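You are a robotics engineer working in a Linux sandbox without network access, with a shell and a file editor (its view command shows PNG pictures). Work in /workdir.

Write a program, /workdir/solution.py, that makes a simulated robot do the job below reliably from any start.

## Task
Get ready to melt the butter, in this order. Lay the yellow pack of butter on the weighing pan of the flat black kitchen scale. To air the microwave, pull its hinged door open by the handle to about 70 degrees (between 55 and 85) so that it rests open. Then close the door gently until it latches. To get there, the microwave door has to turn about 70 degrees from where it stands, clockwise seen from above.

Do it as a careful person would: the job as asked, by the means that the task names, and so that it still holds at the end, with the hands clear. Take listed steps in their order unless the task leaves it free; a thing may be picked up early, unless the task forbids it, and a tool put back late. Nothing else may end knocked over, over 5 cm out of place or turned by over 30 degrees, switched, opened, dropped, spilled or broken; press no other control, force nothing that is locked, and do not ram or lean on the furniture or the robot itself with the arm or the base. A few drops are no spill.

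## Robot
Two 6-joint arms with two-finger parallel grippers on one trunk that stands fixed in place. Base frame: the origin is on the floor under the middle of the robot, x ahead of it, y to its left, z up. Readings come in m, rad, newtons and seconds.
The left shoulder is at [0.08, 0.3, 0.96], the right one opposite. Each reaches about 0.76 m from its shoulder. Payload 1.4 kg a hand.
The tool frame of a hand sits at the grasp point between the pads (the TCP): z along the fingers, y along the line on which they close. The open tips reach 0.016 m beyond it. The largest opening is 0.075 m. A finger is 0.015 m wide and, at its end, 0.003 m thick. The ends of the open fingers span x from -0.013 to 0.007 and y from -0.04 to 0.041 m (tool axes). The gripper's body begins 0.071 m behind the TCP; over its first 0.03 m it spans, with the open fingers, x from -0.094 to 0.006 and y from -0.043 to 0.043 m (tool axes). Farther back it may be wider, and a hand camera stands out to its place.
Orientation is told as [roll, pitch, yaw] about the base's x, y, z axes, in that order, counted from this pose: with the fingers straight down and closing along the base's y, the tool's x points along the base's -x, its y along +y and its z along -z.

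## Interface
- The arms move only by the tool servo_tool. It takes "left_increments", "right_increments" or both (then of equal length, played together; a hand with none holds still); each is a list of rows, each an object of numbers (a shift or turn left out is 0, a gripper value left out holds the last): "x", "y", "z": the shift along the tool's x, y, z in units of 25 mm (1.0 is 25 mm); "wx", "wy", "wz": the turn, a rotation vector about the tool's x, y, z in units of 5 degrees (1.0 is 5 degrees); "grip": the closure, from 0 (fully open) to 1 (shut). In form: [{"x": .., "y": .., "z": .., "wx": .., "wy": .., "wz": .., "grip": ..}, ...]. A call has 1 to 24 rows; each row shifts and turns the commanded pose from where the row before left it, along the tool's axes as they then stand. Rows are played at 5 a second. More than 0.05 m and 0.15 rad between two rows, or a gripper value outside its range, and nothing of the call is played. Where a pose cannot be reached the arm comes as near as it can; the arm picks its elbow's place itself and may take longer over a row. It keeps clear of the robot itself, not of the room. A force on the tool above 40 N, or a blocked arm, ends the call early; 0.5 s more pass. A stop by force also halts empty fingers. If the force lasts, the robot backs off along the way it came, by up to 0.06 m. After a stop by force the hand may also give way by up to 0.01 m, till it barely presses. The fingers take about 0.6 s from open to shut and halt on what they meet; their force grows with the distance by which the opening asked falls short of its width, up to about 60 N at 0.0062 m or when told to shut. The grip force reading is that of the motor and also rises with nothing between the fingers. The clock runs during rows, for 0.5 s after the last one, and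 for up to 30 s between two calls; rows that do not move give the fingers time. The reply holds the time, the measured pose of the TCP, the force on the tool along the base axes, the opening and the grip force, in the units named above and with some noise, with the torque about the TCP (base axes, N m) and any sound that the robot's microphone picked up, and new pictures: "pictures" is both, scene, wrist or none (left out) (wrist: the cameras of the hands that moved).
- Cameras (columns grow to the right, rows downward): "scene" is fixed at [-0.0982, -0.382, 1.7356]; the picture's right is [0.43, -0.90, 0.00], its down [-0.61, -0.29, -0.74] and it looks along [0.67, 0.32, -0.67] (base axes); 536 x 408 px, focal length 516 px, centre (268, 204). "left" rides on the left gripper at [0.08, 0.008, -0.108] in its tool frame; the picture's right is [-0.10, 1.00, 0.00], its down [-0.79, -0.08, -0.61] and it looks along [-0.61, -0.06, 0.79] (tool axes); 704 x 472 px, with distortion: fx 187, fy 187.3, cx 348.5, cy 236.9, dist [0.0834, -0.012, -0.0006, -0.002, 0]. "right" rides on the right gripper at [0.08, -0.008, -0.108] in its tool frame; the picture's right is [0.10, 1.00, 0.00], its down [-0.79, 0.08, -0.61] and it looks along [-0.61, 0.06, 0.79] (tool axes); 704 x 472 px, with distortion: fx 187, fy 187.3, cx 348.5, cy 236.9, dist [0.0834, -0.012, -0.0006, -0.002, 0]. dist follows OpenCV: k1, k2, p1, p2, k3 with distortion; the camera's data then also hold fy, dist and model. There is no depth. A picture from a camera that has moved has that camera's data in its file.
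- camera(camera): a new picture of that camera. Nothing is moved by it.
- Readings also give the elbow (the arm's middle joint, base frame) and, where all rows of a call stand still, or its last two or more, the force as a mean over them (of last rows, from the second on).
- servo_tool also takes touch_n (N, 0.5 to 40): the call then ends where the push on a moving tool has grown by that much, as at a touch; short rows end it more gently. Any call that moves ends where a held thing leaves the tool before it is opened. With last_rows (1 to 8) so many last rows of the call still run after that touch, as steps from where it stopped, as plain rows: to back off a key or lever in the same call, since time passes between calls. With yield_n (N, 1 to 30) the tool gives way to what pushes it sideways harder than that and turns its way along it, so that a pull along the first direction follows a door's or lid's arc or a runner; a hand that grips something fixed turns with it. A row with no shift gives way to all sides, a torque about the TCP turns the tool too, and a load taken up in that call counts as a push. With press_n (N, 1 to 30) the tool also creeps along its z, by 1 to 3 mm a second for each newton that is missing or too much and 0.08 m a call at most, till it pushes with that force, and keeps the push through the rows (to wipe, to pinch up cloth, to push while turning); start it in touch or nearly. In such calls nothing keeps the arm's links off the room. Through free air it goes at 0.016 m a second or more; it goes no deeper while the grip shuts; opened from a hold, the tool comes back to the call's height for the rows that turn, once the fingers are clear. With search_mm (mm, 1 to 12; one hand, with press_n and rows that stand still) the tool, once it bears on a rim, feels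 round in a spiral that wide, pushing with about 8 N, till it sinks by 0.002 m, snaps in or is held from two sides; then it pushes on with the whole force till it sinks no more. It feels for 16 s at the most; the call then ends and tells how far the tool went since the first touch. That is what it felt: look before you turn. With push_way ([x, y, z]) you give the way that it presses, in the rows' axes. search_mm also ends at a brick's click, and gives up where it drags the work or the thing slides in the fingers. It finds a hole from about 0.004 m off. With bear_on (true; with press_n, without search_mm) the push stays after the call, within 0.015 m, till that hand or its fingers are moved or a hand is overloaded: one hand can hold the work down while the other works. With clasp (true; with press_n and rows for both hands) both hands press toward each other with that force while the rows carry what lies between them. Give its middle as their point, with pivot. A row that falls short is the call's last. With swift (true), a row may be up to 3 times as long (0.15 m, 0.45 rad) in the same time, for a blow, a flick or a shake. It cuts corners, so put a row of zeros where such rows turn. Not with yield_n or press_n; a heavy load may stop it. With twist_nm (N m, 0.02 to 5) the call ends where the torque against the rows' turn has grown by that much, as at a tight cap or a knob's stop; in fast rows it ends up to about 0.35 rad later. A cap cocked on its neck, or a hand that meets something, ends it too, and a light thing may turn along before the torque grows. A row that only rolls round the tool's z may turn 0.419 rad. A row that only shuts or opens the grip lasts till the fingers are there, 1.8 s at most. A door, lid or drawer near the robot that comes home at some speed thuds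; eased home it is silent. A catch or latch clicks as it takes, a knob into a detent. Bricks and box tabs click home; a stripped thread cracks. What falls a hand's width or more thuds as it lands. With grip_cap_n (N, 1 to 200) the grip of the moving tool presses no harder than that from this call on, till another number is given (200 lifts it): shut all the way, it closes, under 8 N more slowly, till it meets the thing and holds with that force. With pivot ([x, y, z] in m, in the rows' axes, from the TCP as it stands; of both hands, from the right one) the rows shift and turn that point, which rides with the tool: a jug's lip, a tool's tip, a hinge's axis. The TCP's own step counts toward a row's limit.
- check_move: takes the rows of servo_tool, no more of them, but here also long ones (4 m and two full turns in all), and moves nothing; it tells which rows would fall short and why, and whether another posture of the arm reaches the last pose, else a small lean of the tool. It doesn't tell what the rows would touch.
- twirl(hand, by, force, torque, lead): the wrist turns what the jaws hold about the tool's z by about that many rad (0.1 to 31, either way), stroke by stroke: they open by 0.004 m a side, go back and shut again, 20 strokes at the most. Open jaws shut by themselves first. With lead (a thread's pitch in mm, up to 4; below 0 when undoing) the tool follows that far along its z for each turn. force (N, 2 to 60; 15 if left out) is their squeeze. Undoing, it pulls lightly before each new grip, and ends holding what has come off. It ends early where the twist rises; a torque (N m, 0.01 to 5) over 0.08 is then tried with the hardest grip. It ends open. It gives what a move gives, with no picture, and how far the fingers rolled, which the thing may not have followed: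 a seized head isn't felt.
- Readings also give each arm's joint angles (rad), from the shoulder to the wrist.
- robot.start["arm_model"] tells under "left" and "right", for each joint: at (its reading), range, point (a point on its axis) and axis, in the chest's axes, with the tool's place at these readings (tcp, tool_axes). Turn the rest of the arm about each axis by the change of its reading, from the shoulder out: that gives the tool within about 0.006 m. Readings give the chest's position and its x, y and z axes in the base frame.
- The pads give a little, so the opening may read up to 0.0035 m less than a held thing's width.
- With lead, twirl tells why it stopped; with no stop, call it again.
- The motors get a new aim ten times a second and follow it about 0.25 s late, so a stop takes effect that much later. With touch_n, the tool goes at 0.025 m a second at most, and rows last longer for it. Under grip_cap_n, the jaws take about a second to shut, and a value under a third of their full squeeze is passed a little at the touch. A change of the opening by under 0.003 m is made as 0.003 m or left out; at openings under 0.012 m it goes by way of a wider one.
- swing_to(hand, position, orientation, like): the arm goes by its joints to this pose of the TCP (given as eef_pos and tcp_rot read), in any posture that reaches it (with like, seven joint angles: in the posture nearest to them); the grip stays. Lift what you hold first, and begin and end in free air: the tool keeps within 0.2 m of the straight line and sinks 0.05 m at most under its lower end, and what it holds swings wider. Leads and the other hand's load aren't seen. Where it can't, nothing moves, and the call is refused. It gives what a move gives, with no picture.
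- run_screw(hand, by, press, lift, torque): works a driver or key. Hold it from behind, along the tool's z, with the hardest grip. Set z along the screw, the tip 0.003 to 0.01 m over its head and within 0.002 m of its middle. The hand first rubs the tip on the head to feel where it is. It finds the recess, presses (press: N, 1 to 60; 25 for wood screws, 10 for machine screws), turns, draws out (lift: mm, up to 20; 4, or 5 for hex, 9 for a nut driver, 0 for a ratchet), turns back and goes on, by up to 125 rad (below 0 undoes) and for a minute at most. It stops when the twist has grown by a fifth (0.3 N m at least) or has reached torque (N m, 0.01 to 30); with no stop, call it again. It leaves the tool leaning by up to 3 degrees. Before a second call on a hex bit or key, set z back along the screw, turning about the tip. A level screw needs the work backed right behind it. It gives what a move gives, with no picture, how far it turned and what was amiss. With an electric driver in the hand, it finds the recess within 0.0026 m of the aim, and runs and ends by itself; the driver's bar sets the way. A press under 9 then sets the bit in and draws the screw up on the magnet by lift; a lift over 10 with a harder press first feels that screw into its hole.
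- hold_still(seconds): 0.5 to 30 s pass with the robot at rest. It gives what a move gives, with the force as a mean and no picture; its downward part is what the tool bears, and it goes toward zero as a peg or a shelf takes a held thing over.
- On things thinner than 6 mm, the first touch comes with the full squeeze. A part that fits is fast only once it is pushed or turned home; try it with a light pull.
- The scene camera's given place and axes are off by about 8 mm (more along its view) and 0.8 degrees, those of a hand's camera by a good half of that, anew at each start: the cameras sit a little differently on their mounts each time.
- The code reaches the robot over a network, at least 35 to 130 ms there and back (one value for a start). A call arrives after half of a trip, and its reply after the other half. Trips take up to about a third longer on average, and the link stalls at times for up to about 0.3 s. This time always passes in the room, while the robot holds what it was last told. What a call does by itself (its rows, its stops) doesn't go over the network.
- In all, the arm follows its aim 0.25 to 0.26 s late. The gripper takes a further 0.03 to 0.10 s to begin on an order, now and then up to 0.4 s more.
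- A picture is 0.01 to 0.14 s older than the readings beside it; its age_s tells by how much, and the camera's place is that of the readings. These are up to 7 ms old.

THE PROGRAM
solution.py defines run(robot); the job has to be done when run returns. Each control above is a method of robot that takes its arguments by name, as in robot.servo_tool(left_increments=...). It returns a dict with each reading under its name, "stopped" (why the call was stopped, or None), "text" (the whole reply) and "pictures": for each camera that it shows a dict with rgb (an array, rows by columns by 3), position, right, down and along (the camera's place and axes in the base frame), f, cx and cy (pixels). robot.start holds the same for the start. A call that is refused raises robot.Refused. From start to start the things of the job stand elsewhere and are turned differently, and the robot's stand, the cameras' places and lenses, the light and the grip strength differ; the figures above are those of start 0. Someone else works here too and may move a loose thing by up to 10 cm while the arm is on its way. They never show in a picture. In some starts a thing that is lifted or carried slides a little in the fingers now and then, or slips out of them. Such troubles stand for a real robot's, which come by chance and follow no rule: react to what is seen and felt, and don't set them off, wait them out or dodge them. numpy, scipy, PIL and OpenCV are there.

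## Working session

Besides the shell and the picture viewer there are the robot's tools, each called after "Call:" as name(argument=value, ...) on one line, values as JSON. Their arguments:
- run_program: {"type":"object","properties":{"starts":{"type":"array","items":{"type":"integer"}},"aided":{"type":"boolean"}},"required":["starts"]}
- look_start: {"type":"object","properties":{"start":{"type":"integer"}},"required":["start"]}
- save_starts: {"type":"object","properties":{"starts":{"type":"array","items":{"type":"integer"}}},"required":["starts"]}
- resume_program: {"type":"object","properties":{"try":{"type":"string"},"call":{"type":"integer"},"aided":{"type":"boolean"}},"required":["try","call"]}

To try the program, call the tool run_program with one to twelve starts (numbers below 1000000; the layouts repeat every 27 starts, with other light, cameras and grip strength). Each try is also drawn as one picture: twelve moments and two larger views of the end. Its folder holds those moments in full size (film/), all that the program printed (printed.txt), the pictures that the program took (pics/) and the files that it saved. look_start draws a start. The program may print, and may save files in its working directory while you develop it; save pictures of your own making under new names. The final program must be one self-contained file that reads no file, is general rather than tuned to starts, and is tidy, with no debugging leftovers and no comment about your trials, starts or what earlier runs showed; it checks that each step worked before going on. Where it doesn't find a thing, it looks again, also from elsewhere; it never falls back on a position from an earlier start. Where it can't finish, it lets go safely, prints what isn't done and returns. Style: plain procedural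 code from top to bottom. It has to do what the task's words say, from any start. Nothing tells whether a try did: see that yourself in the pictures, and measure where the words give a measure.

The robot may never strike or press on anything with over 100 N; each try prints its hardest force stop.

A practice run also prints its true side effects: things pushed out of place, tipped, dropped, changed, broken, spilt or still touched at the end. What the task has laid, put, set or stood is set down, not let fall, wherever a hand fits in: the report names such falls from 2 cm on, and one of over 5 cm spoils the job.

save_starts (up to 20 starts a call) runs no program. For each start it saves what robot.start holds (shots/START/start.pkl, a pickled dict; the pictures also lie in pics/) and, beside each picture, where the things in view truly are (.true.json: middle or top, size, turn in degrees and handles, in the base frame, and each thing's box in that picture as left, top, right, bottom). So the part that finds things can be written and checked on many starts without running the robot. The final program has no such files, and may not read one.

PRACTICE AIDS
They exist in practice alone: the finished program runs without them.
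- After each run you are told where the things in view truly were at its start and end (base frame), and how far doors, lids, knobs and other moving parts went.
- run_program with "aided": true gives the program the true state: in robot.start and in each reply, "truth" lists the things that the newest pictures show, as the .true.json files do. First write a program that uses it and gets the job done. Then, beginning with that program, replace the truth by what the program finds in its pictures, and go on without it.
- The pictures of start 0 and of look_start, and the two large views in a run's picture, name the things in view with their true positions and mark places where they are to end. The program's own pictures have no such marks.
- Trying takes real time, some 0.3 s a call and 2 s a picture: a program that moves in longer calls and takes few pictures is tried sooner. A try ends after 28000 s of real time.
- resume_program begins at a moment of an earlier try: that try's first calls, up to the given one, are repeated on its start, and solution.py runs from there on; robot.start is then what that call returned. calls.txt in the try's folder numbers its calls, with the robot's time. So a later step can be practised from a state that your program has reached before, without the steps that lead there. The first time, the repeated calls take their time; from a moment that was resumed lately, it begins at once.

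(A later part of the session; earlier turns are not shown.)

View /workdir/tmp/a.png

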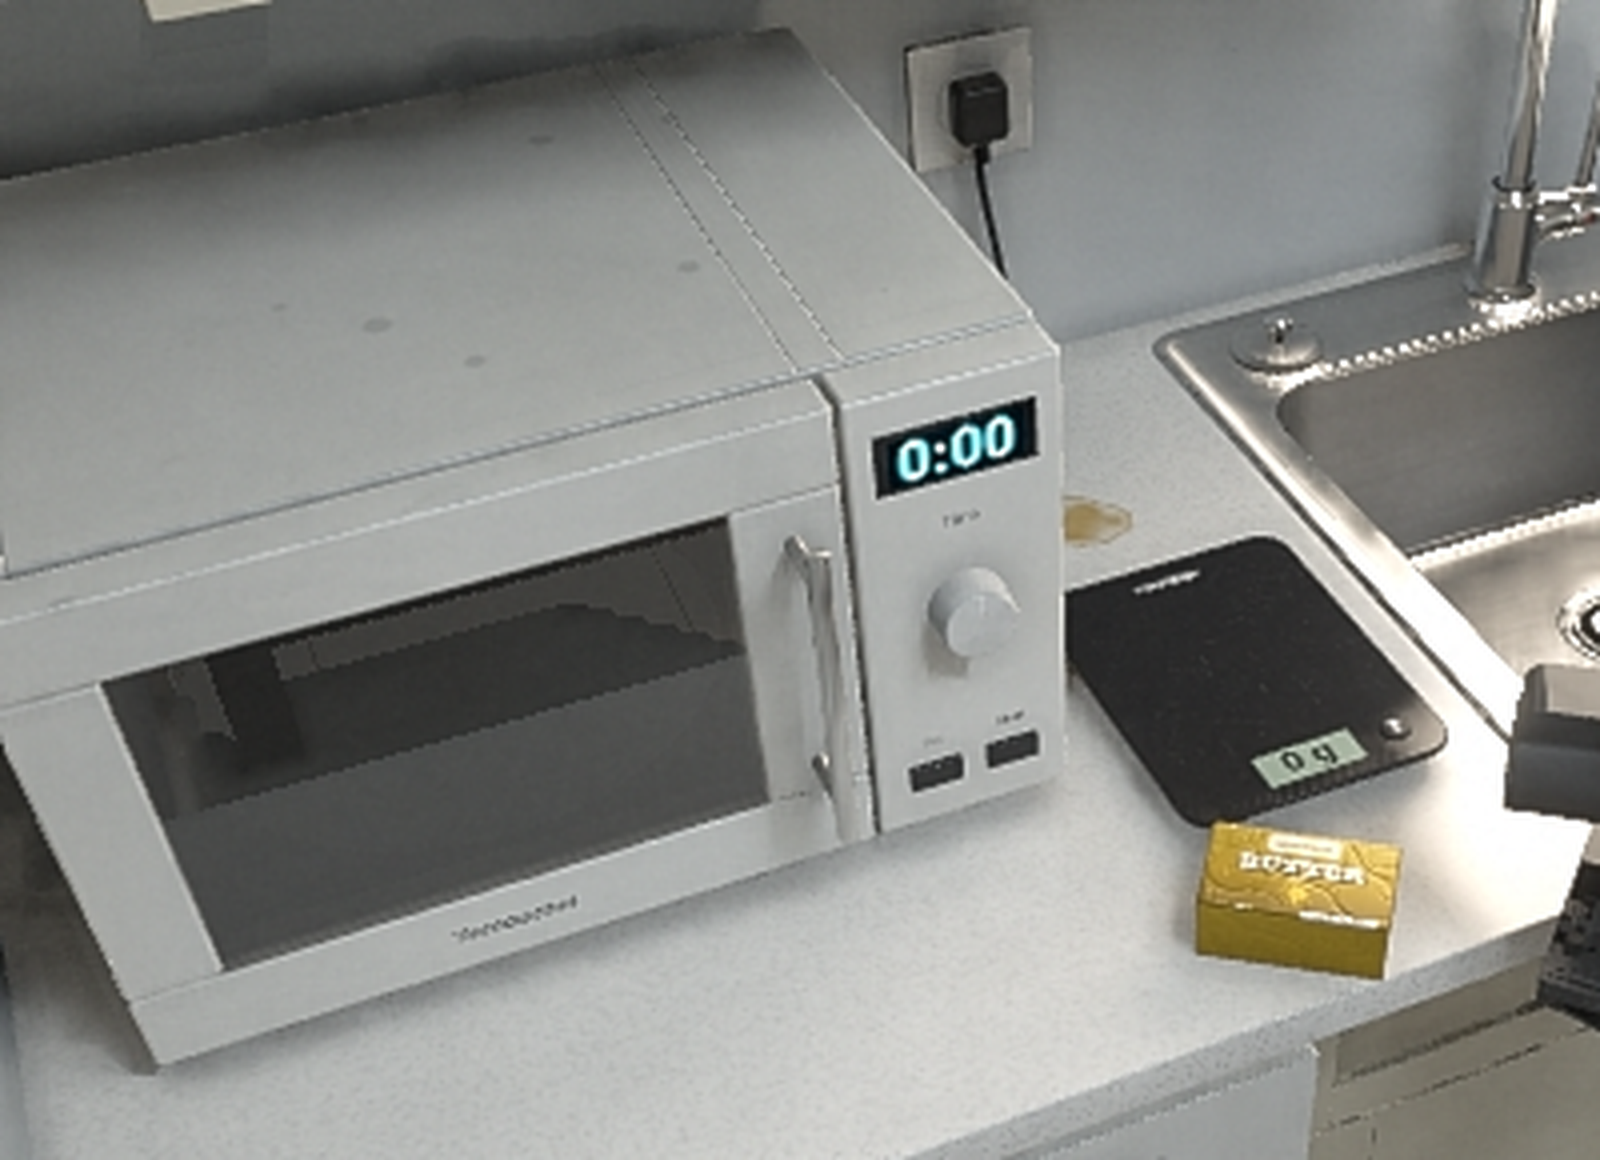

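```bash
cd /workdir && cat > rect.py <<'E'
import json,pickle,numpy as np,cv2,itertools
from scipy.optimize import least_squares
from scipy.spatial.transform import Rotation as Ro
def rz(a): return Ro.from_euler('z',a).as_matrix()
def load(n):
    s=pickle.load(open(f'shots/{n}/start.pkl','rb'))
    T={}
    for c in ['left','right','scene']:
        for t in json.load(open(f'shots/{n}/pics/000_{c}.true.json'))['things']:
            if c!='scene': t.pop('box',None)
            T[t['name']]=t
    return s,T
def proj(R,p,c,X):
    q=(X-p)@R
    return np.stack([c['f']*q[...,0]/q[...,2]+c['cx'],c['f']*q[...,1]/q[...,2]+c['cy']],-1)
S=np.array(list(itertools.product([-.5,.5],repeat=3)))
def refine(n):
    s,T=load(n);c=s['pictures']['scene']
    R0=np.stack([c['right'],c['down'],c['along']],1);p0=c['position']
    RM=rz(np.radians(-135))
    def res(x):
        R=R0@Ro.from_rotvec(x[:3]).as_matrix();p=p0+x[3:];r=[]
        for k,t in T.items():
            if 'box' not in t: continue
            if k in('butter pack','kitchen scale','white vinegar bottle','pepper mill','salt shaker','bag of flour'):
                if k not in ('butter pack','kitchen scale'): continue
                X=(S*t['size'])@rz(np.radians(t['yaw'])).T+t['centre'];u=proj(R,p,c,X)
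                r+=list(np.r_[u.min(0),u.max(0)]-t['box'])
            elif 'button' in k or 'dial' in k:
                u=proj(R,p,c,np.array(t['centre']));b=np.array(t['box'])
                r+=list(u-(b[:2]+b[2:])/2)
        return np.r_[r,x[:3]/0.014*.5,x[3:]/0.008*.5]
    o=least_squares(res,np.zeros(6),loss='soft_l1',f_scale=.7)
    return s,T,c,R0@Ro.from_rotvec(o.x[:3]).as_matrix(),p0+o.x[3:],o
def rectify(c,R,p,X):
    u=proj(R,p,c,X).astype(np.float32)-0.5
    return cv2.remap(c['rgb'],u[...,0],u[...,1],cv2.INTER_CUBIC)
if __name__=='__main__':
    RM=rz(np.radians(-135));F=[];Tp=[]
    for n in range(40):
        s,T,c,R,p,o=refine(n)
        pv=np.array(T['microwave door']['pivot']);pv[2]=0
        print(n,np.round(np.degrees(o.x[:3]),2),np.round(o.x[3:]*1000,1),np.round(np.abs(o.fun[:-6]).max(),1),np.round(RM.T@(p-pv),2))
        xs=np.arange(-.05,.55,.0005);zs=np.arange(1.24,.88,-.0005)
        X,Z=np.meshgrid(xs,zs)
        if (RM.T@(p-pv))[0]<0.4:
            im=rectify(c,R,p,np.stack([X,0*X,Z],-1)@RM.T+pv).astype(float);F.append(im/np.median(im)*170)
        xs=np.arange(-.2,.9,.001);ys=np.arange(.4,-.3,-.001)
        X,Y=np.meshgrid(xs,ys)
        im=rectify(c,R,p,np.stack([X,Y,0*X+.91],-1)@RM.T+pv).astype(float);Tp.append((im/np.median(im)*150).astype(np.float32))
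    im=np.clip(np.median(F,0),0,255).astype(np.uint8).copy()
    for x in np.arange(-.05,.55,.05):
        i=int(round((x+.05)/.0005));cv2.line(im,(i,0),(i,12),(255,0,0));cv2.putText(im,'%.2f'%x,(i,25),0,.4,(255,0,0))
    for z in np.arange(.9,1.24,.05):
        i=int(round((1.24-z)/.0005));cv2.line(im,(0,i),(12,i),(255,0,0));cv2.putText(im,'%.2f'%z,(14,i),0,.4,(255,0,0))
    cv2.imwrite('tmp/front.png',im[...,::-1])
    im=np.clip(np.median(Tp,0),0,255).astype(np.uint8).copy()
    cv2.imwrite('tmp/top.png',im[...,::-1])
E
python3 rect.py
```

```text
0 [ 1.1   1.74 -0.41] [-35.2   5.4   7.5] 4.2 [ 1.02 -0.5   1.74]
1 [ 1.5   0.21 -0.54] [-7.3 12.9  0.1] 5.6 [ 0.15 -0.81  1.72]
2 [-0.02 -0.32 -0.54] [-23.1   0.3   9.4] 3.3 [ 1.07 -0.42  1.71]
3 [-0.39  1.49  0.54] [-8.7 10.6 16.5] 2.2 [ 1.15 -0.17  1.63]
4 [ 0.5  -0.06 -0.48] [-2.4  8.6  3. ] 7.4 [ 0.11 -0.99  2.11]
5 [ 0.02 -0.09 -0.93] [-33.6  -6.2  28.1] 12.9 [ 1.14 -0.44  1.7 ]
6 [ 0.25 -0.26 -0.62] [-5.5 13.5 16.4] 4.0 [ 0.16 -1.05  2.12]
7 [0.06 0.17 0.09] [-12.7  14.3   3. ] 6.3 [ 0.13 -0.86  1.82]
8 [0.62 0.64 0.78] [-29.4 -11.1  11.9] 2.2 [ 1.84 -0.12  1.94]
9 [-0.07  0.55  0.  ] [-24.8  -0.7   4.6] 3.4 [ 1.35 -0.5   1.94]
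10 [ 1.1  -0.21  0.29] [-6.5  5.1 -3.4] 9.3 [ 0.13 -0.79  1.73]
11 [-0.82  0.06  0.16] [-7.7 19.9  2.6] 4.5 [ 0.14 -0.92  1.66]
12 [0.44 0.62 0.37] [-7.2  7.2  8. ] 4.4 [ 0.2  -0.95  2.12]
13 [ 0.3   0.53 -0.15] [-45.2   0.5   9.8] 3.8 [ 1.26 -0.61  1.99]
14 [-0.03  0.47 -0.63] [-25.6   7.8   7.3] 4.4 [ 1.11 -0.44  1.67]
15 [ 0.22  0.23 -0.05] [-19.7   9.3  23.2] 5.0 [ 0.94 -0.46  1.81]
16 [ 0.23  0.46 -0.34] [-25.    5.2   3.4] 4.1 [ 0.98 -0.4   1.84]
17 [-0.25 -0.57 -0.12] [-7.6 18.5  6.8] 5.7 [ 0.13 -0.86  1.78]
18 [ 0.79  0.5  -1.22] [-44.   -3.    9.8] 4.1 [ 1.15 -0.39  1.59]
19 [-0.24 -0.43 -0.44] [-6.6 18.1  4. ] 3.5 [ 0.17 -1.01  2.12]
20 [ 0.75 -1.28  0.76] [ 3.1  6.4 -7.5] 6.7 [ 0.1  -0.94  1.54]
21 [-0.01  0.82 -0.42] [-28.    0.6  23.6] 4.0 [ 1.02 -0.44  1.82]
22 [-0.12 -0.37 -0.66] [-3.  10.2  0.7] 7.7 [ 0.14 -0.77  1.78]
23 [ 0.54  0.65 -1.32] [-31.9   0.    6.7] 3.9 [ 1.1  -0.45  1.75]
24 [-0.36 -0.37 -0.9 ] [-5.1 22.4  4.4] 5.3 [ 0.1  -0.98  2.06]
25 [-1.09 -0.14  0.91] [-12.1  -2.7  17.8] 3.4 [ 1.06 -0.08  1.7 ]
26 [ 1.87 -0.02 -1.18] [-11.8  15.    3.4] 17.5 [ 0.12 -0.82  1.67]
27 [ 0.4  -0.05 -0.31] [-7.8  1.5 -3.7] 15.6 [ 0.13 -0.75  1.83]
28 [ 0.68  0.24 -0.32] [-10.6   8.   -5. ] 5.4 [ 0.12 -0.81  1.7 ]
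29 [ 0.3   0.46 -0.67] [-22.3   4.2   8.3] 3.8 [ 1.1  -0.45  1.67]
30 [ 0.83 -0.25 -0.21] [-10.2  -0.3 -11.9] 13.6 [ 0.13 -0.82  1.7 ]
31 [ 0.19 -0.43 -0.97] [-20.5   0.2  20. ] 13.8 [ 1.14 -0.45  1.69]
32 [0.73 0.09 0.51] [-3.5  4.5  1.3] 15.2 [ 0.16 -0.81  1.81]
33 [-0.18 -0.34 -0.04] [-4.5 13.3  7.4] 4.3 [ 0.11 -0.92  1.72]
34 [ 0.27  0.19 -0.53] [-55.1  -7.9   5.2] 4.2 [ 1.85 -0.71  1.99]
35 [ 0.34 -0.42 -0.3 ] [-5.   6.9  9.6] 8.9 [ 0.13 -1.    2.12]
36 [ 0.15  0.62 -1.01] [-20.7   9.7   7.2] 3.8 [ 0.98 -0.42  1.81]
37 [-0.21  0.3   0.82] [-20.4   0.8  15.6] 3.5 [ 1.35 -0.05  1.91]
38 [-0.42  0.47 -0.89] [-9.1 -0.1 -0.6] 5.9 [ 0.2  -0.84  1.75]
39 [ 0.6  -0.23 -0.27] [-4.8 14.4 13.9] 4.8 [ 0.2  -0.84  1.77]
```

View /workdir/tmp/front.png

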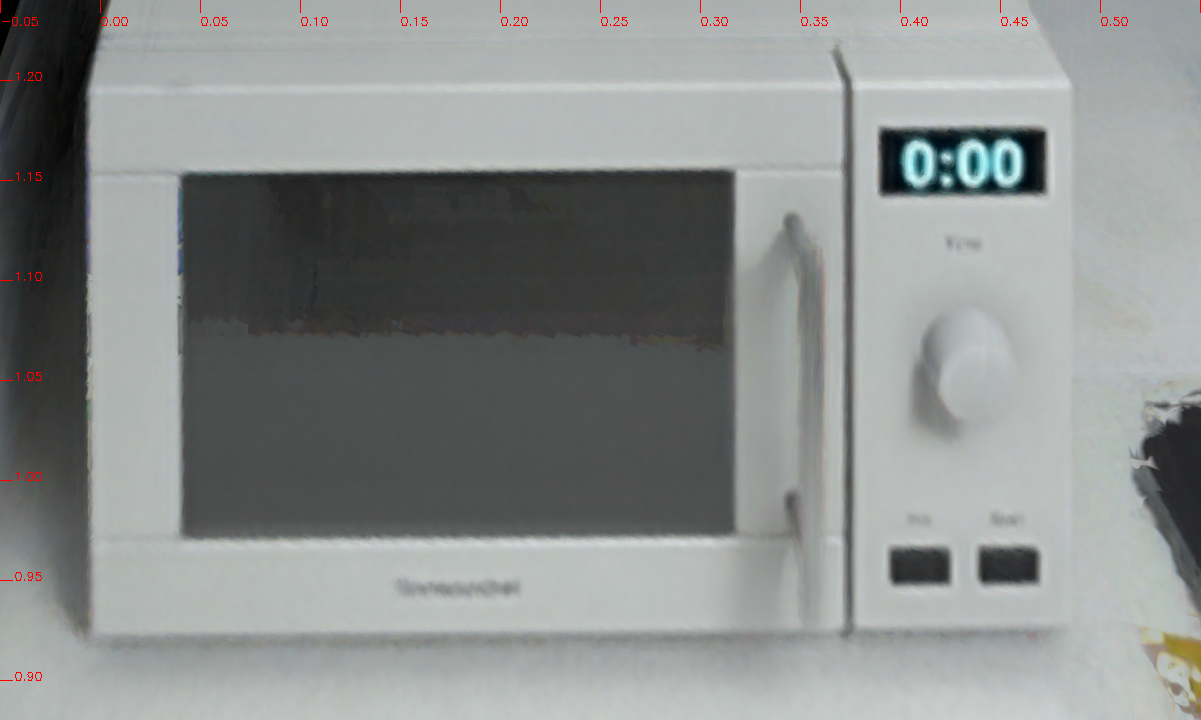

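View /workdir/tmp/top.png

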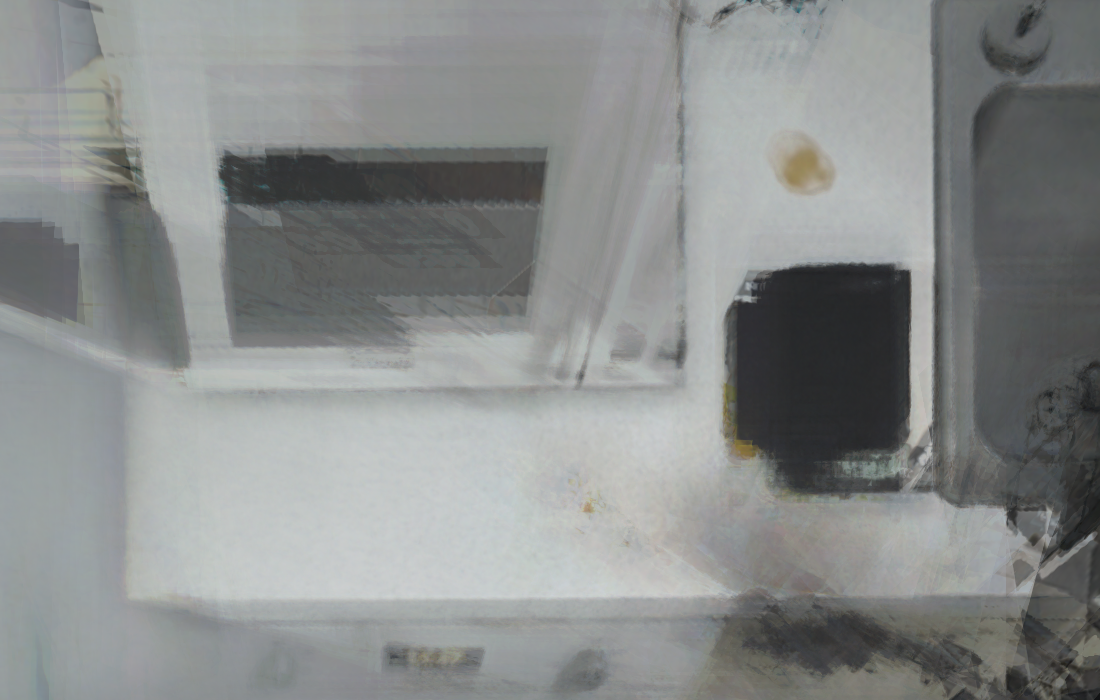

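```bash
cd /workdir && cat > kin.py <<'E'
import numpy as np
from scipy.spatial.transform import Rotation as Ro
DOWN=np.diag([-1.,1,-1])
def rpy2R(r): return Ro.from_euler('xyz',r).as_matrix()@DOWN
def R2rpy(R): return Ro.from_matrix(R@DOWN).as_euler('xyz')
def aim(yaw,tilt,roll=0):
    return Ro.from_euler('z',yaw,degrees=True).as_matrix()@Ro.from_euler('y',-tilt,degrees=True).as_matrix()@DOWN@Ro.from_euler('z',roll,degrees=True).as_matrix()
def pose(r,h): return np.array(r[h+'_eef_pos']),rpy2R(r[h+'_tcp_rot'])
def fk_model(m,q):
    p=np.array(m['tcp']);R=np.array(m['tool_axes']).T
    for i in range(6,-1,-1):
        a=np.array(m['axis'][i])
        if not a.any(): continue
        Q=Ro.from_rotvec(a/np.linalg.norm(a)*(q[i]-m['at'][i])).as_matrix();c=np.array(m['point'][i])
        p=c+Q@(p-c);R=Q@R
    return p+[0,0,.96],R
UP,FORE,WR,HAND,OFF=0.264,0.2522,0.0740,0.1665,0.044
def ik(h,p,R):
    s=1 if h=='right' else -1
    base=np.array([.06,-.3*s,.96])
    W=p-R@[OFF,0,HAND];d=W-base
    a=np.arctan2(d[1],d[0]);er=np.array([np.cos(a),np.sin(a),0]);el=np.array([-np.sin(a),np.cos(a),0])
    z=R[:,2];e3=np.arctan2(z[2],z@er);dv=np.arcsin(z@el)
    r=d@er-.02-WR*np.cos(e3);hh=d[2]-WR*np.sin(e3);L=np.hypot(r,hh)
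    c=(L*L-UP*UP-FORE*FORE)/(2*UP*FORE);b=np.arccos(np.clip(c,-1,1))
    e1=np.arctan2(hh,r)+np.arctan2(FORE*np.sin(b),UP+FORE*np.cos(b))
    q1=np.pi/2-e1;q3=b+.2402;q4=np.pi/2-e3-q1-q3
    x0=np.sin(e3)*er-np.cos(e3)*np.array([0,0,1.]);y0=np.cross(z,x0)
    ro=np.arctan2(R[:,0]@y0,R[:,0]@x0)
    return np.array([a*s,q1,0,q3,q4,np.pi/2-s*dv,s*ro]),UP+FORE-L
if __name__=='__main__':
    import pickle
    s=pickle.load(open('shots/0/start.pkl','rb'));np.set_printoptions(precision=4,suppress=True)
    rng=np.random.default_rng(0)
    for h in('left','right'):
        m=s['arm_model'][h]
        print(np.abs(pose(s,h)[1]-np.array(m['tool_axes']).T).max())
        for k in range(4):
            q=np.array(m['at'])+rng.uniform(-.6,.6,7)*[1,1,0,1,1,1,1]*(k>0)
            print(ik(h,*fk_model(m,q))[0]-q)
E
python3 kin.py
cat > solution.py <<'E'
import numpy as np, pickle
from scipy.spatial.transform import Rotation as Ro
DOWN=np.diag([-1.,1,-1])
def rpy2R(r): return Ro.from_euler('xyz',r).as_matrix()@DOWN
def R2rpy(R): return Ro.from_matrix(R@DOWN).as_euler('xyz')
def aim(yaw,tilt,roll=0):
    return Ro.from_euler('z',yaw,degrees=True).as_matrix()@Ro.from_euler('y',-tilt,degrees=True).as_matrix()@DOWN@Ro.from_euler('z',roll,degrees=True).as_matrix()
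def pose(r,h): return np.array(r[h+'_eef_pos']),rpy2R(r[h+'_tcp_rot'])
LOG=[]
def run(robot):
    np.set_printoptions(precision=4,suppress=True)
    cmd={h:pose(robot.start,h) for h in('left','right')}
    def go(h,p,R,pics='both',grip=None,step=.02):
        p0,R0=cmd[h];p=np.array(p,float)
        rv=Ro.from_matrix(R0.T@R).as_rotvec()
        n=int(min(24,max(1,np.ceil(np.linalg.norm(p-p0)/step),np.ceil(np.linalg.norm(rv)/.1))))
        rows=[]
        for i in range(n):
            Ri=R0@Ro.from_rotvec(rv*i/n).as_matrix()
            d=Ri.T@(p-p0)/n/.025;w=rv/n/np.radians(5)
            rows.append(dict(x=d[0],y=d[1],z=d[2],wx=w[0],wy=w[1],wz=w[2]))
            if grip is not None: rows[-1]['grip']=grip
        r=robot.servo_tool(**{h+'_increments':rows})
        cmd[h]=(p,R)
        pm,Rm=pose(r,h)
        print(h,'t',r['time'],'err',(pm-p)*1000,np.degrees(Ro.from_matrix(Rm@R.T).as_rotvec()),r['stopped'],r[h+'_force'])
        r=robot.servo_tool(**{h+'_increments':[{},{}]},pictures=pics)
        pm,Rm=pose(r,h)
        print('   still',r['time'],'err',(pm-p)*1000,np.degrees(Ro.from_matrix(Rm@R.T).as_rotvec()),r['stopped'],r[h+'_force'])
        LOG.append((h,p,R,r))
        return r
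    p,R=cmd['right']
    r=go('right',p+[-.01,0,.17],R,'wrist')
    print(r['text'])
    go('right',[.42,-.27,1.10],aim(0,25),'both')
    go('right',[.48,-.25,1.07],aim(0,50),'wrist')
    go('right',[.56,-.22,1.06],aim(0,85),'wrist')
    go('right',[.60,-.19,1.06],aim(-25,90),'both')
    go('right',[.62,-.22,1.06],aim(0,90),'wrist',grip=.5)
    go('right',[.59,-.21,1.00],aim(30,45),'wrist',grip=0)
    go('right',[.48,-.25,1.07],aim(0,50),'wrist')
    go('right',[.48,-.42,1.05],aim(-20,40),'wrist')
    p,R=cmd['left']
    go('left',[.33,.2,.95],aim(-20,20),'none')
    go('left',[.50,.0,1.06],aim(-40,85),'both')
    go('left',[.60,-.10,1.06],aim(-40,90),'wrist')
    pickle.dump(LOG,open('log.pkl','wb'))
E
```

```text
0.0008000044999979753
[ 0.0001  0.0001  0.     -0.0008  0.0007  0.0001  0.0001]
[ 0.0005 -0.0002  0.     -0.0004  0.0009  0.0002  0.0005]
[ 0.     -0.0001  0.     -0.0006  0.0007  0.0001 -0.    ]
[ 0.0005  0.0003  0.     -0.0008  0.0009  0.0001  0.0006]
0.000809999951666748
[-0.     -0.0001  0.     -0.0007  0.0008  0.0001  0.0001]
[ 0.     -0.0002  0.     -0.0007  0.0009  0.      0.0001]
[ 0.     -0.0004  0.     -0.0006  0.001   0.0001  0.0001]
[-0.0002 -0.0004  0.     -0.0004  0.0009  0.0001 -0.0001]
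```

Call:
run_program(starts=[0], aided=true)

```text
start 0: the program ran to its end; ended at 38 s after 24 calls; force stops 0; side effects: none; picture: runs/003_start0/film.png
truly, at the start (base frame, m): butter pack middle [0.636, -0.18, 0.93], turned -143.0 degrees; kitchen scale pan top [0.553, -0.431, 0.928], turned -135.0 degrees; microwave door middle [0.822, -0.148, 1.061], turned to 0.0 degrees (shut 0.0, open 100.0); kitchen scale tare button middle [0.441, -0.397, 0.929], slid to -0.0 (shut 0.0, open 0.002); oven temperature dial middle [0.505, -0.152, 0.816], turned to -0.0 degrees (shut 0.0, open 260.0); kitchen scale middle [0.54, -0.419, 0.919], turned -135.0 degrees; microwave start button middle [0.622, -0.325, 0.959], slid to -0.0 (shut 0.0, open 0.002); microwave stop button middle [0.653, -0.294, 0.959], slid to -0.0 (shut 0.0, open 0.002); microwave time dial middle [0.631, -0.303, 1.067], turned to -0.0 degrees (shut 0.0, open 330.0); white vinegar bottle middle [0.425, 0.404, 1.326], turned -45.0 degrees
truly, at the end (base frame, m): butter pack middle [0.636, -0.18, 0.93], turned -143.0 degrees; kitchen scale pan top [0.553, -0.431, 0.928], turned -135.0 degrees; microwave door middle [0.822, -0.148, 1.061], turned to 0.0 degrees (shut 0.0, open 100.0); kitchen scale tare button middle [0.441, -0.397, 0.929], slid to -0.0 (shut 0.0, open 0.002); kitchen scale middle [0.54, -0.419, 0.919], turned -135.0 degrees; microwave start button middle [0.622, -0.325, 0.959], slid to -0.0 (shut 0.0, open 0.002); microwave time dial middle [0.631, -0.303, 1.067], turned to -0.0 degrees (shut 0.0, open 330.0); microwave stop button middle [0.653, -0.294, 0.959], slid to -0.0 (shut 0.0, open 0.002); oven temperature dial middle [0.505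, -0.152, 0.816], turned to -0.0 degrees (shut 0.0, open 260.0); oven mode dial middle [0.746, 0.089, 0.816], turned to 0.0 degrees (shut 0.0, open 270.0); microwave turntable middle [0.943, -0.282, 0.958], turned to 0.0 degrees (shut 0.0, open 90.0); microwave cord middle [0.807, -0.693, 0.96]; plug middle [0.619, -0.827, 0.926], turned -135.0 degrees
truly, parts that move: microwave door turns from 0 (shut) to 100 (open) degrees: 0 at the start, 0 to 0 on the way, 0 at the end; kitchen scale tare button slides from 0 (shut) to 2 (open) mm: -0 at the start, -0 to -0 on the way, -0 at the end; oven temperature dial turns from 0 (shut) to 260 (open) degrees: -0 at the start, -0 to -0 on the way, -0 at the end; microwave start button slides from 0 (shut) to 2 (open) mm: -0 at the start, -0 to -0 on the way, -0 at the end; microwave stop button slides from 0 (shut) to 2 (open) mm: -0 at the start, -0 to -0 on the way, -0 at the end; microwave time dial turns from 0 (shut) to 330 (open) degrees: -0 at the start, -0 to -0 on the way, -0 at the end; oven mode dial turns from 0 (shut) to 270 (open) degrees: 0 at the start, 0 to 0 on the way, 0 at the end; microwave turntable turns from 0 (shut) to 90 (open) degrees: 0 at the start, 0 to 0 on the way, 0 at the end
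3, 0.02]
left_width: 0.0751
left_grip_force: 0.0
left_joint angles: [0.007, 0.138, 0.0, 2.065, 0.935, 1.578, -0.005]
left_elbow: [0.1162, 0.3001, 1.2221]
right_eef_pos: [0.2894, -0.2438, 1.0329]
right_tcp_rot: [0.003, 0.005, 0.002]
right_force: [-1.4, -0.9, -3.2]
right_mean force: [-1.61, -0.92, -2.3]
right_moment: [0.02, -0.02, 0.11]
right_width: 0.0751
right_grip_force: 0.0
right_joint angles: [0.201, 0.047, 0.0, 1.567, 1.531, 1.566, 0.197]
right_elbow: [0.0921, -0.294, 1.2239]
right joints allow a turn about the tool's z of: [1.571, -1.92]
chest position: [0.0, 0.0001, 0.96]
chest axes: [[1.0, 0.0, 0.0], [0.0, 1.0, 0.0], [0.0, 0.0, 1.0]]
right t 5.6 err [ -1.5   2.2 -17.7] [ 0.1559  0.0186 -0.2712] None [2.5, 1.2, 1.4]
   still 6.6 err [ -1.2   1.9 -17.7] [ 0.2075 -0.039  -0.3041] None [-0.7, -0.7, -0.8]
right t 8.4 err [  0.7   0.1 -21.6] [0.0369 0.2673 0.0438] None [6.0, -0.3, 2.3]
   still 9.4 err [  0.8   0.  -21.8] [ 0.0744  0.4391 -0.0271] None [2.5, 0.3, 1.0]
right t 11.4 err [  0.9   0.3 -12.6] [ 0.4916 -0.3377  0.3224] None [-0.5, -0.1, 2.5]
   still 12.4 err [  0.9   0.1 -12.7] [ 0.4879 -0.28    0.2652] None [-0.6, -1.4, 1.7]
right t 14.0 err [ -1.6  -1.8 -18.1] [-0.0108 -0.0045  0.019 ] None [-4.9, -3.4, 0.4]
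   still 15.0 err [ -1.6  -1.5 -18. ] [0.0995 0.0264 0.019 ] None [-4.2, -1.6, -0.3]
right t 16.6 err [  2.8   1.5 -22.7] [-0.3454  0.367  -0.1146] None [5.9, 0.8, -0.5]
   still 17.6 err [  2.8   0.8 -23. ] [-0.4132  0.4603 -0.1719] None [3.6, 1.4, -0.2]
right t 20.3 err [  0.1   1.4 -14.9] [ 0.2323 -0.567  -0.4022] None [-10.2, -0.8, -3.4]
   still 21.3 err [  0.1   1.3 -14.7] [ 0.2323 -0.567  -0.4022] None [-5.7, 0.3, -1.1]
right t 23.3 err [  4.8  -0.2 -18.1] [-0.182  -0.478   0.0663] None [4.0, 0.1, 2.1]
   still 24.3 err [  4.8  -0.1 -18.2] [-0.182  -0.478   0.0663] None [4.4, 0.8, 2.1]
right t 26.7 err [ -1.    1.5 -18. ] [-0.1321 -0.6148 -0.1513] None [-5.7, 2.0, -3.7]
   still 27.7 err [ -1.    1.3 -18. ] [-0.1321 -0.6148 -0.1513] None [-3.3, 1.9, -3.2]
left t 29.7 err [-2.4  1.9 -3.8] [0.3139 0.8653 0.1184] None [4.6, 0.3, 0.3]
   still 30.7 err [-2.1  1.4 -3.5] [0.1734 0.7944 0.0799] None [1.6, -0.4, -0.8]
left t 34.3 err [-2.2  4.5 -0.5] [0.1845 0.7664 0.5384] None [-3.7, 3.4, -0.5]
   still 35.2 err [-2.2  4.5 -0.4] [0.1418 0.7268 0.4814] None [-2.7, 2.6, -0.4]
left t 37.5 err [-1.9  4.   6.7] [-0.2049 -0.6441 -0.2895] None [-9.6, 7.1, -2.0]
   still 38.5 err [-1.4  3.2  7.3] [-0.2781 -0.7399 -0.2323] None [-4.3, 4.0, -0.1]
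```

```bash
cd /workdir && head -12 runs/003_start0/printed.txt; ls runs/003_start0 runs/003_start0/pics | head -70; head -8 runs/003_start0/calls.txt; cat > mont.py <<'E'
import sys,cv2,numpy as np,os
def mont(files,out,cols=2,scale=1.0):
    ims=[]
    for f in files:
        im=cv2.imread(f) if isinstance(f,str) else f
        c=np.zeros((472,704,3),np.uint8)
        if im.shape[0]>472 or im.shape[1]>704:
            k=min(472/im.shape[0],704/im.shape[1]);im=cv2.resize(im,None,fx=k,fy=k,interpolation=cv2.INTER_AREA)
        c[:im.shape[0],:im.shape[1]]=im
        if isinstance(f,str): cv2.putText(c,'/'.join(f.split('/')[-3:]).replace('/pics',''),(4,14),0,.5,(0,0,255),1)
        ims.append(c)
    while len(ims)%cols: ims.append(np.zeros_like(ims[0]))
    m=np.vstack([np.hstack(ims[i:i+cols]) for i in range(0,len(ims),cols)])
    cv2.imwrite(out,cv2.resize(m,None,fx=scale,fy=scale,interpolation=cv2.INTER_AREA))
if __name__=='__main__':
    mont(sys.argv[4:],sys.argv[1],int(sys.argv[2]),float(sys.argv[3]))
E
python3 mont.py tmp/a.png 2 1 $(ls runs/003_start0/pics/*right.png | sed -n '3,8p')
```

```text
right t 2.4 err [  0.    0.5 -21.4] [-0.115   0.401   0.1148] None [-1.0, -1.3, -2.5]
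   still 3.4 err [  0.    0.5 -21.4] [-0.115   0.401   0.1148] None [-1.4, -0.9, -3.2]
time: 3.4
left_eef_pos: [0.3061, 0.2996, 0.8847]
left_tcp_rot: [0.007, -0.003, -0.012]
left_force: [0.0, 0.0, 0.2]
left_mean force: [-0.11, -0.03, 0.05]
left_moment: [-0.01, -0.03, 0.02]
left_width: 0.0751
left_grip_force: 0.0
left_joint angles: [0.007, 0.138, 0.0, 2.065, 0.935, 1.578, -0.005]
left_elbow: [0.1162, 0.3001, 1.2221]
runs/003_start0:
calls.txt
film
film.png
log.pkl
pics
printed.txt
solution.py

runs/003_start0/pics:
000_left.json
000_left.png
000_right.json
000_right.png
000_scene.json
000_scene.png
002_right.json
002_right.png
005_right.json
005_right.png
005_scene.json
005_scene.png
007_right.json
007_right.png
009_right.json
009_right.png
012_right.json
012_right.png
012_scene.json
012_scene.png
014_right.json
014_right.png
017_right.json
017_right.png
019_right.json
019_right.png
022_right.json
022_right.png
027_left.json
027_left.png
027_scene.json
027_scene.png
029_left.json
029_left.png
1 2.4 s servo_tool
2 3.4 s servo_tool
3 5.6 s servo_tool
4 6.6 s servo_tool
5 8.4 s servo_tool
6 9.4 s servo_tool
7 11.4 s servo_tool
8 12.4 s servo_tool
```

View /workdir/tmp/a.png

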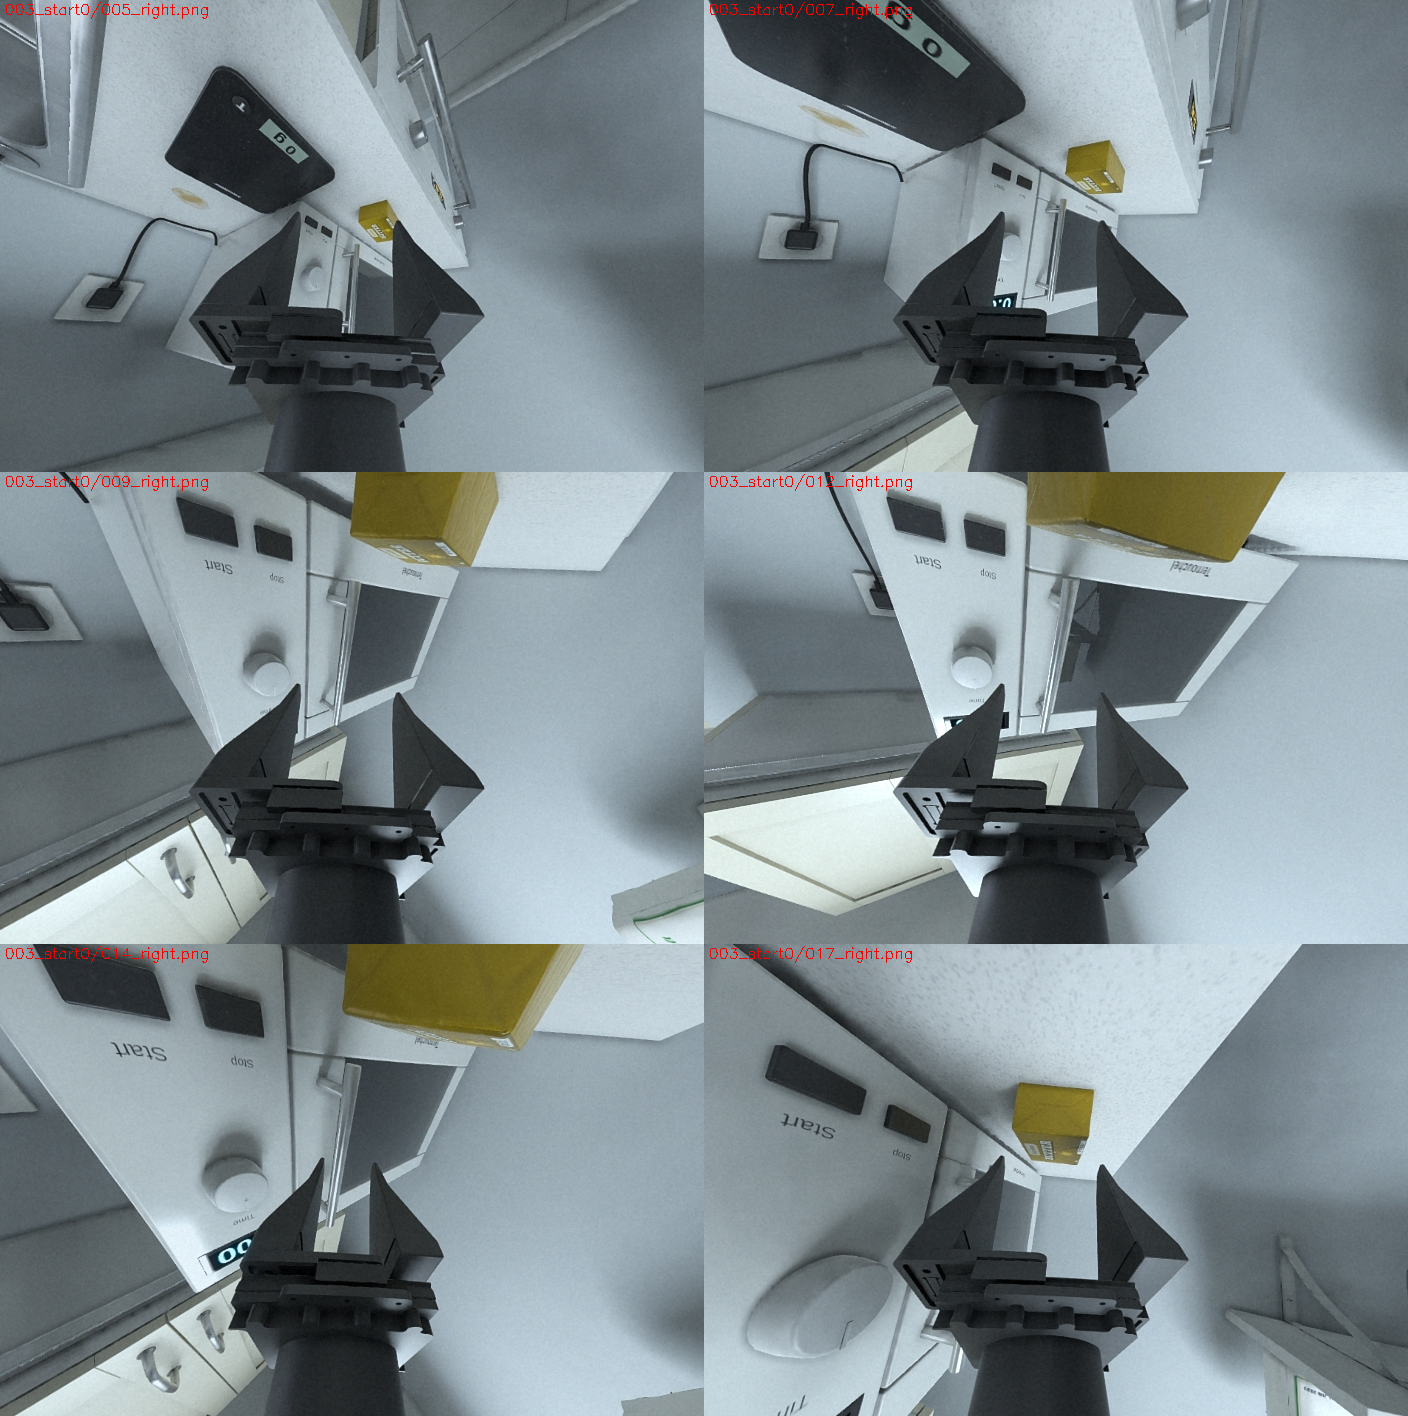

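```bash
cd /workdir && cat > vis.py <<'E'
import numpy as np,cv2,json,pickle
from scipy.spatial.transform import Rotation as Ro
from scipy.ndimage import map_coordinates
from scipy.optimize import least_squares
def rz(a): return Ro.from_euler('z',a).as_matrix()
def frame(p,R):
    T=np.eye(4);T[:3,:3]=R;T[:3,3]=p;return T
def app(T,X): return X@T[:3,:3].T+T[:3,3]
inv=np.linalg.inv
def camT(c): return frame(c['position'],Ro.from_matrix(np.stack([c['right'],c['down'],c['along']],1)).as_matrix())
def project(c,q):
    z=np.maximum(q[...,2],1e-3);x=q[...,0]/z;y=q[...,1]/z;r=x*x+y*y
    k1,k2,p1,p2,k3=c.get('dist',np.zeros(5));rr=np.minimum(r,5)
    g=1+rr*(k1+rr*(k2+rr*k3))
    return np.stack([c['f']*(x*g+2*p1*x*y+p2*(rr+2*x*x))+c['cx'],c.get('fy',c['f'])*(y*g+p1*(rr+2*y*y)+2*p2*x*y)+c['cy']],-1)-.5
def rect(x0,x1,z0,z1,y=0):
    P=np.array([[x0,y,z0],[x1,y,z0],[x1,y,z1],[x0,y,z1]]);return [(P[i],P[(i+1)%4]) for i in range(4)]
def loadpic(f):
    c=json.load(open(f[:-4]+'.json'));c['rgb']=cv2.imread(f)[...,::-1];return c
def draw(c,T,segs,im=None,col=(0,0,255),k=1):
    if im is None: im=cv2.resize(c['rgb'][...,::-1].copy(),None,fx=k,fy=k,interpolation=cv2.INTER_CUBIC)
    for a,b in segs:
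        q=app(T,np.linspace(a,b,12));q=q[q[:,2]>.3*np.linalg.norm(q,axis=1)]
        if len(q)>1: cv2.polylines(im,[(((project(c,q)+.5)*k-.5)*16).astype(np.int32)],False,col,1,cv2.LINE_AA,4)
    return im
E
cat > t1.py <<'E'
from vis import *
from mont import mont
M=frame([.944,-.006,0],rz(np.radians(-135)))
segs=rect(.041,.317,.97,1.153)+rect(.39,.473,1.142,1.175)+rect(.3945,.4245,.95,.968,-.004)+rect(.4385,.4685,.95,.968,-.004)+rect(-.005,.372,.923,1.199)+rect(.376,.486,.923,1.199)+[(np.array([.347,-.038,.975]),np.array([.347,-.038,1.147])),(np.array([-.07,-.198,.91]),np.array([.9,-.198,.91]))]
ims=[]
for f in ['009_right','012_right','019_right','022_right','027_left','029_left']:
    c=loadpic(f'runs/003_start0/pics/{f}.png')
    ims.append(draw(c,inv(camT(c))@M,segs))
mont(ims,'tmp/a.png',2,1)
E
python3 t1.py
```

```text
(no output)
```

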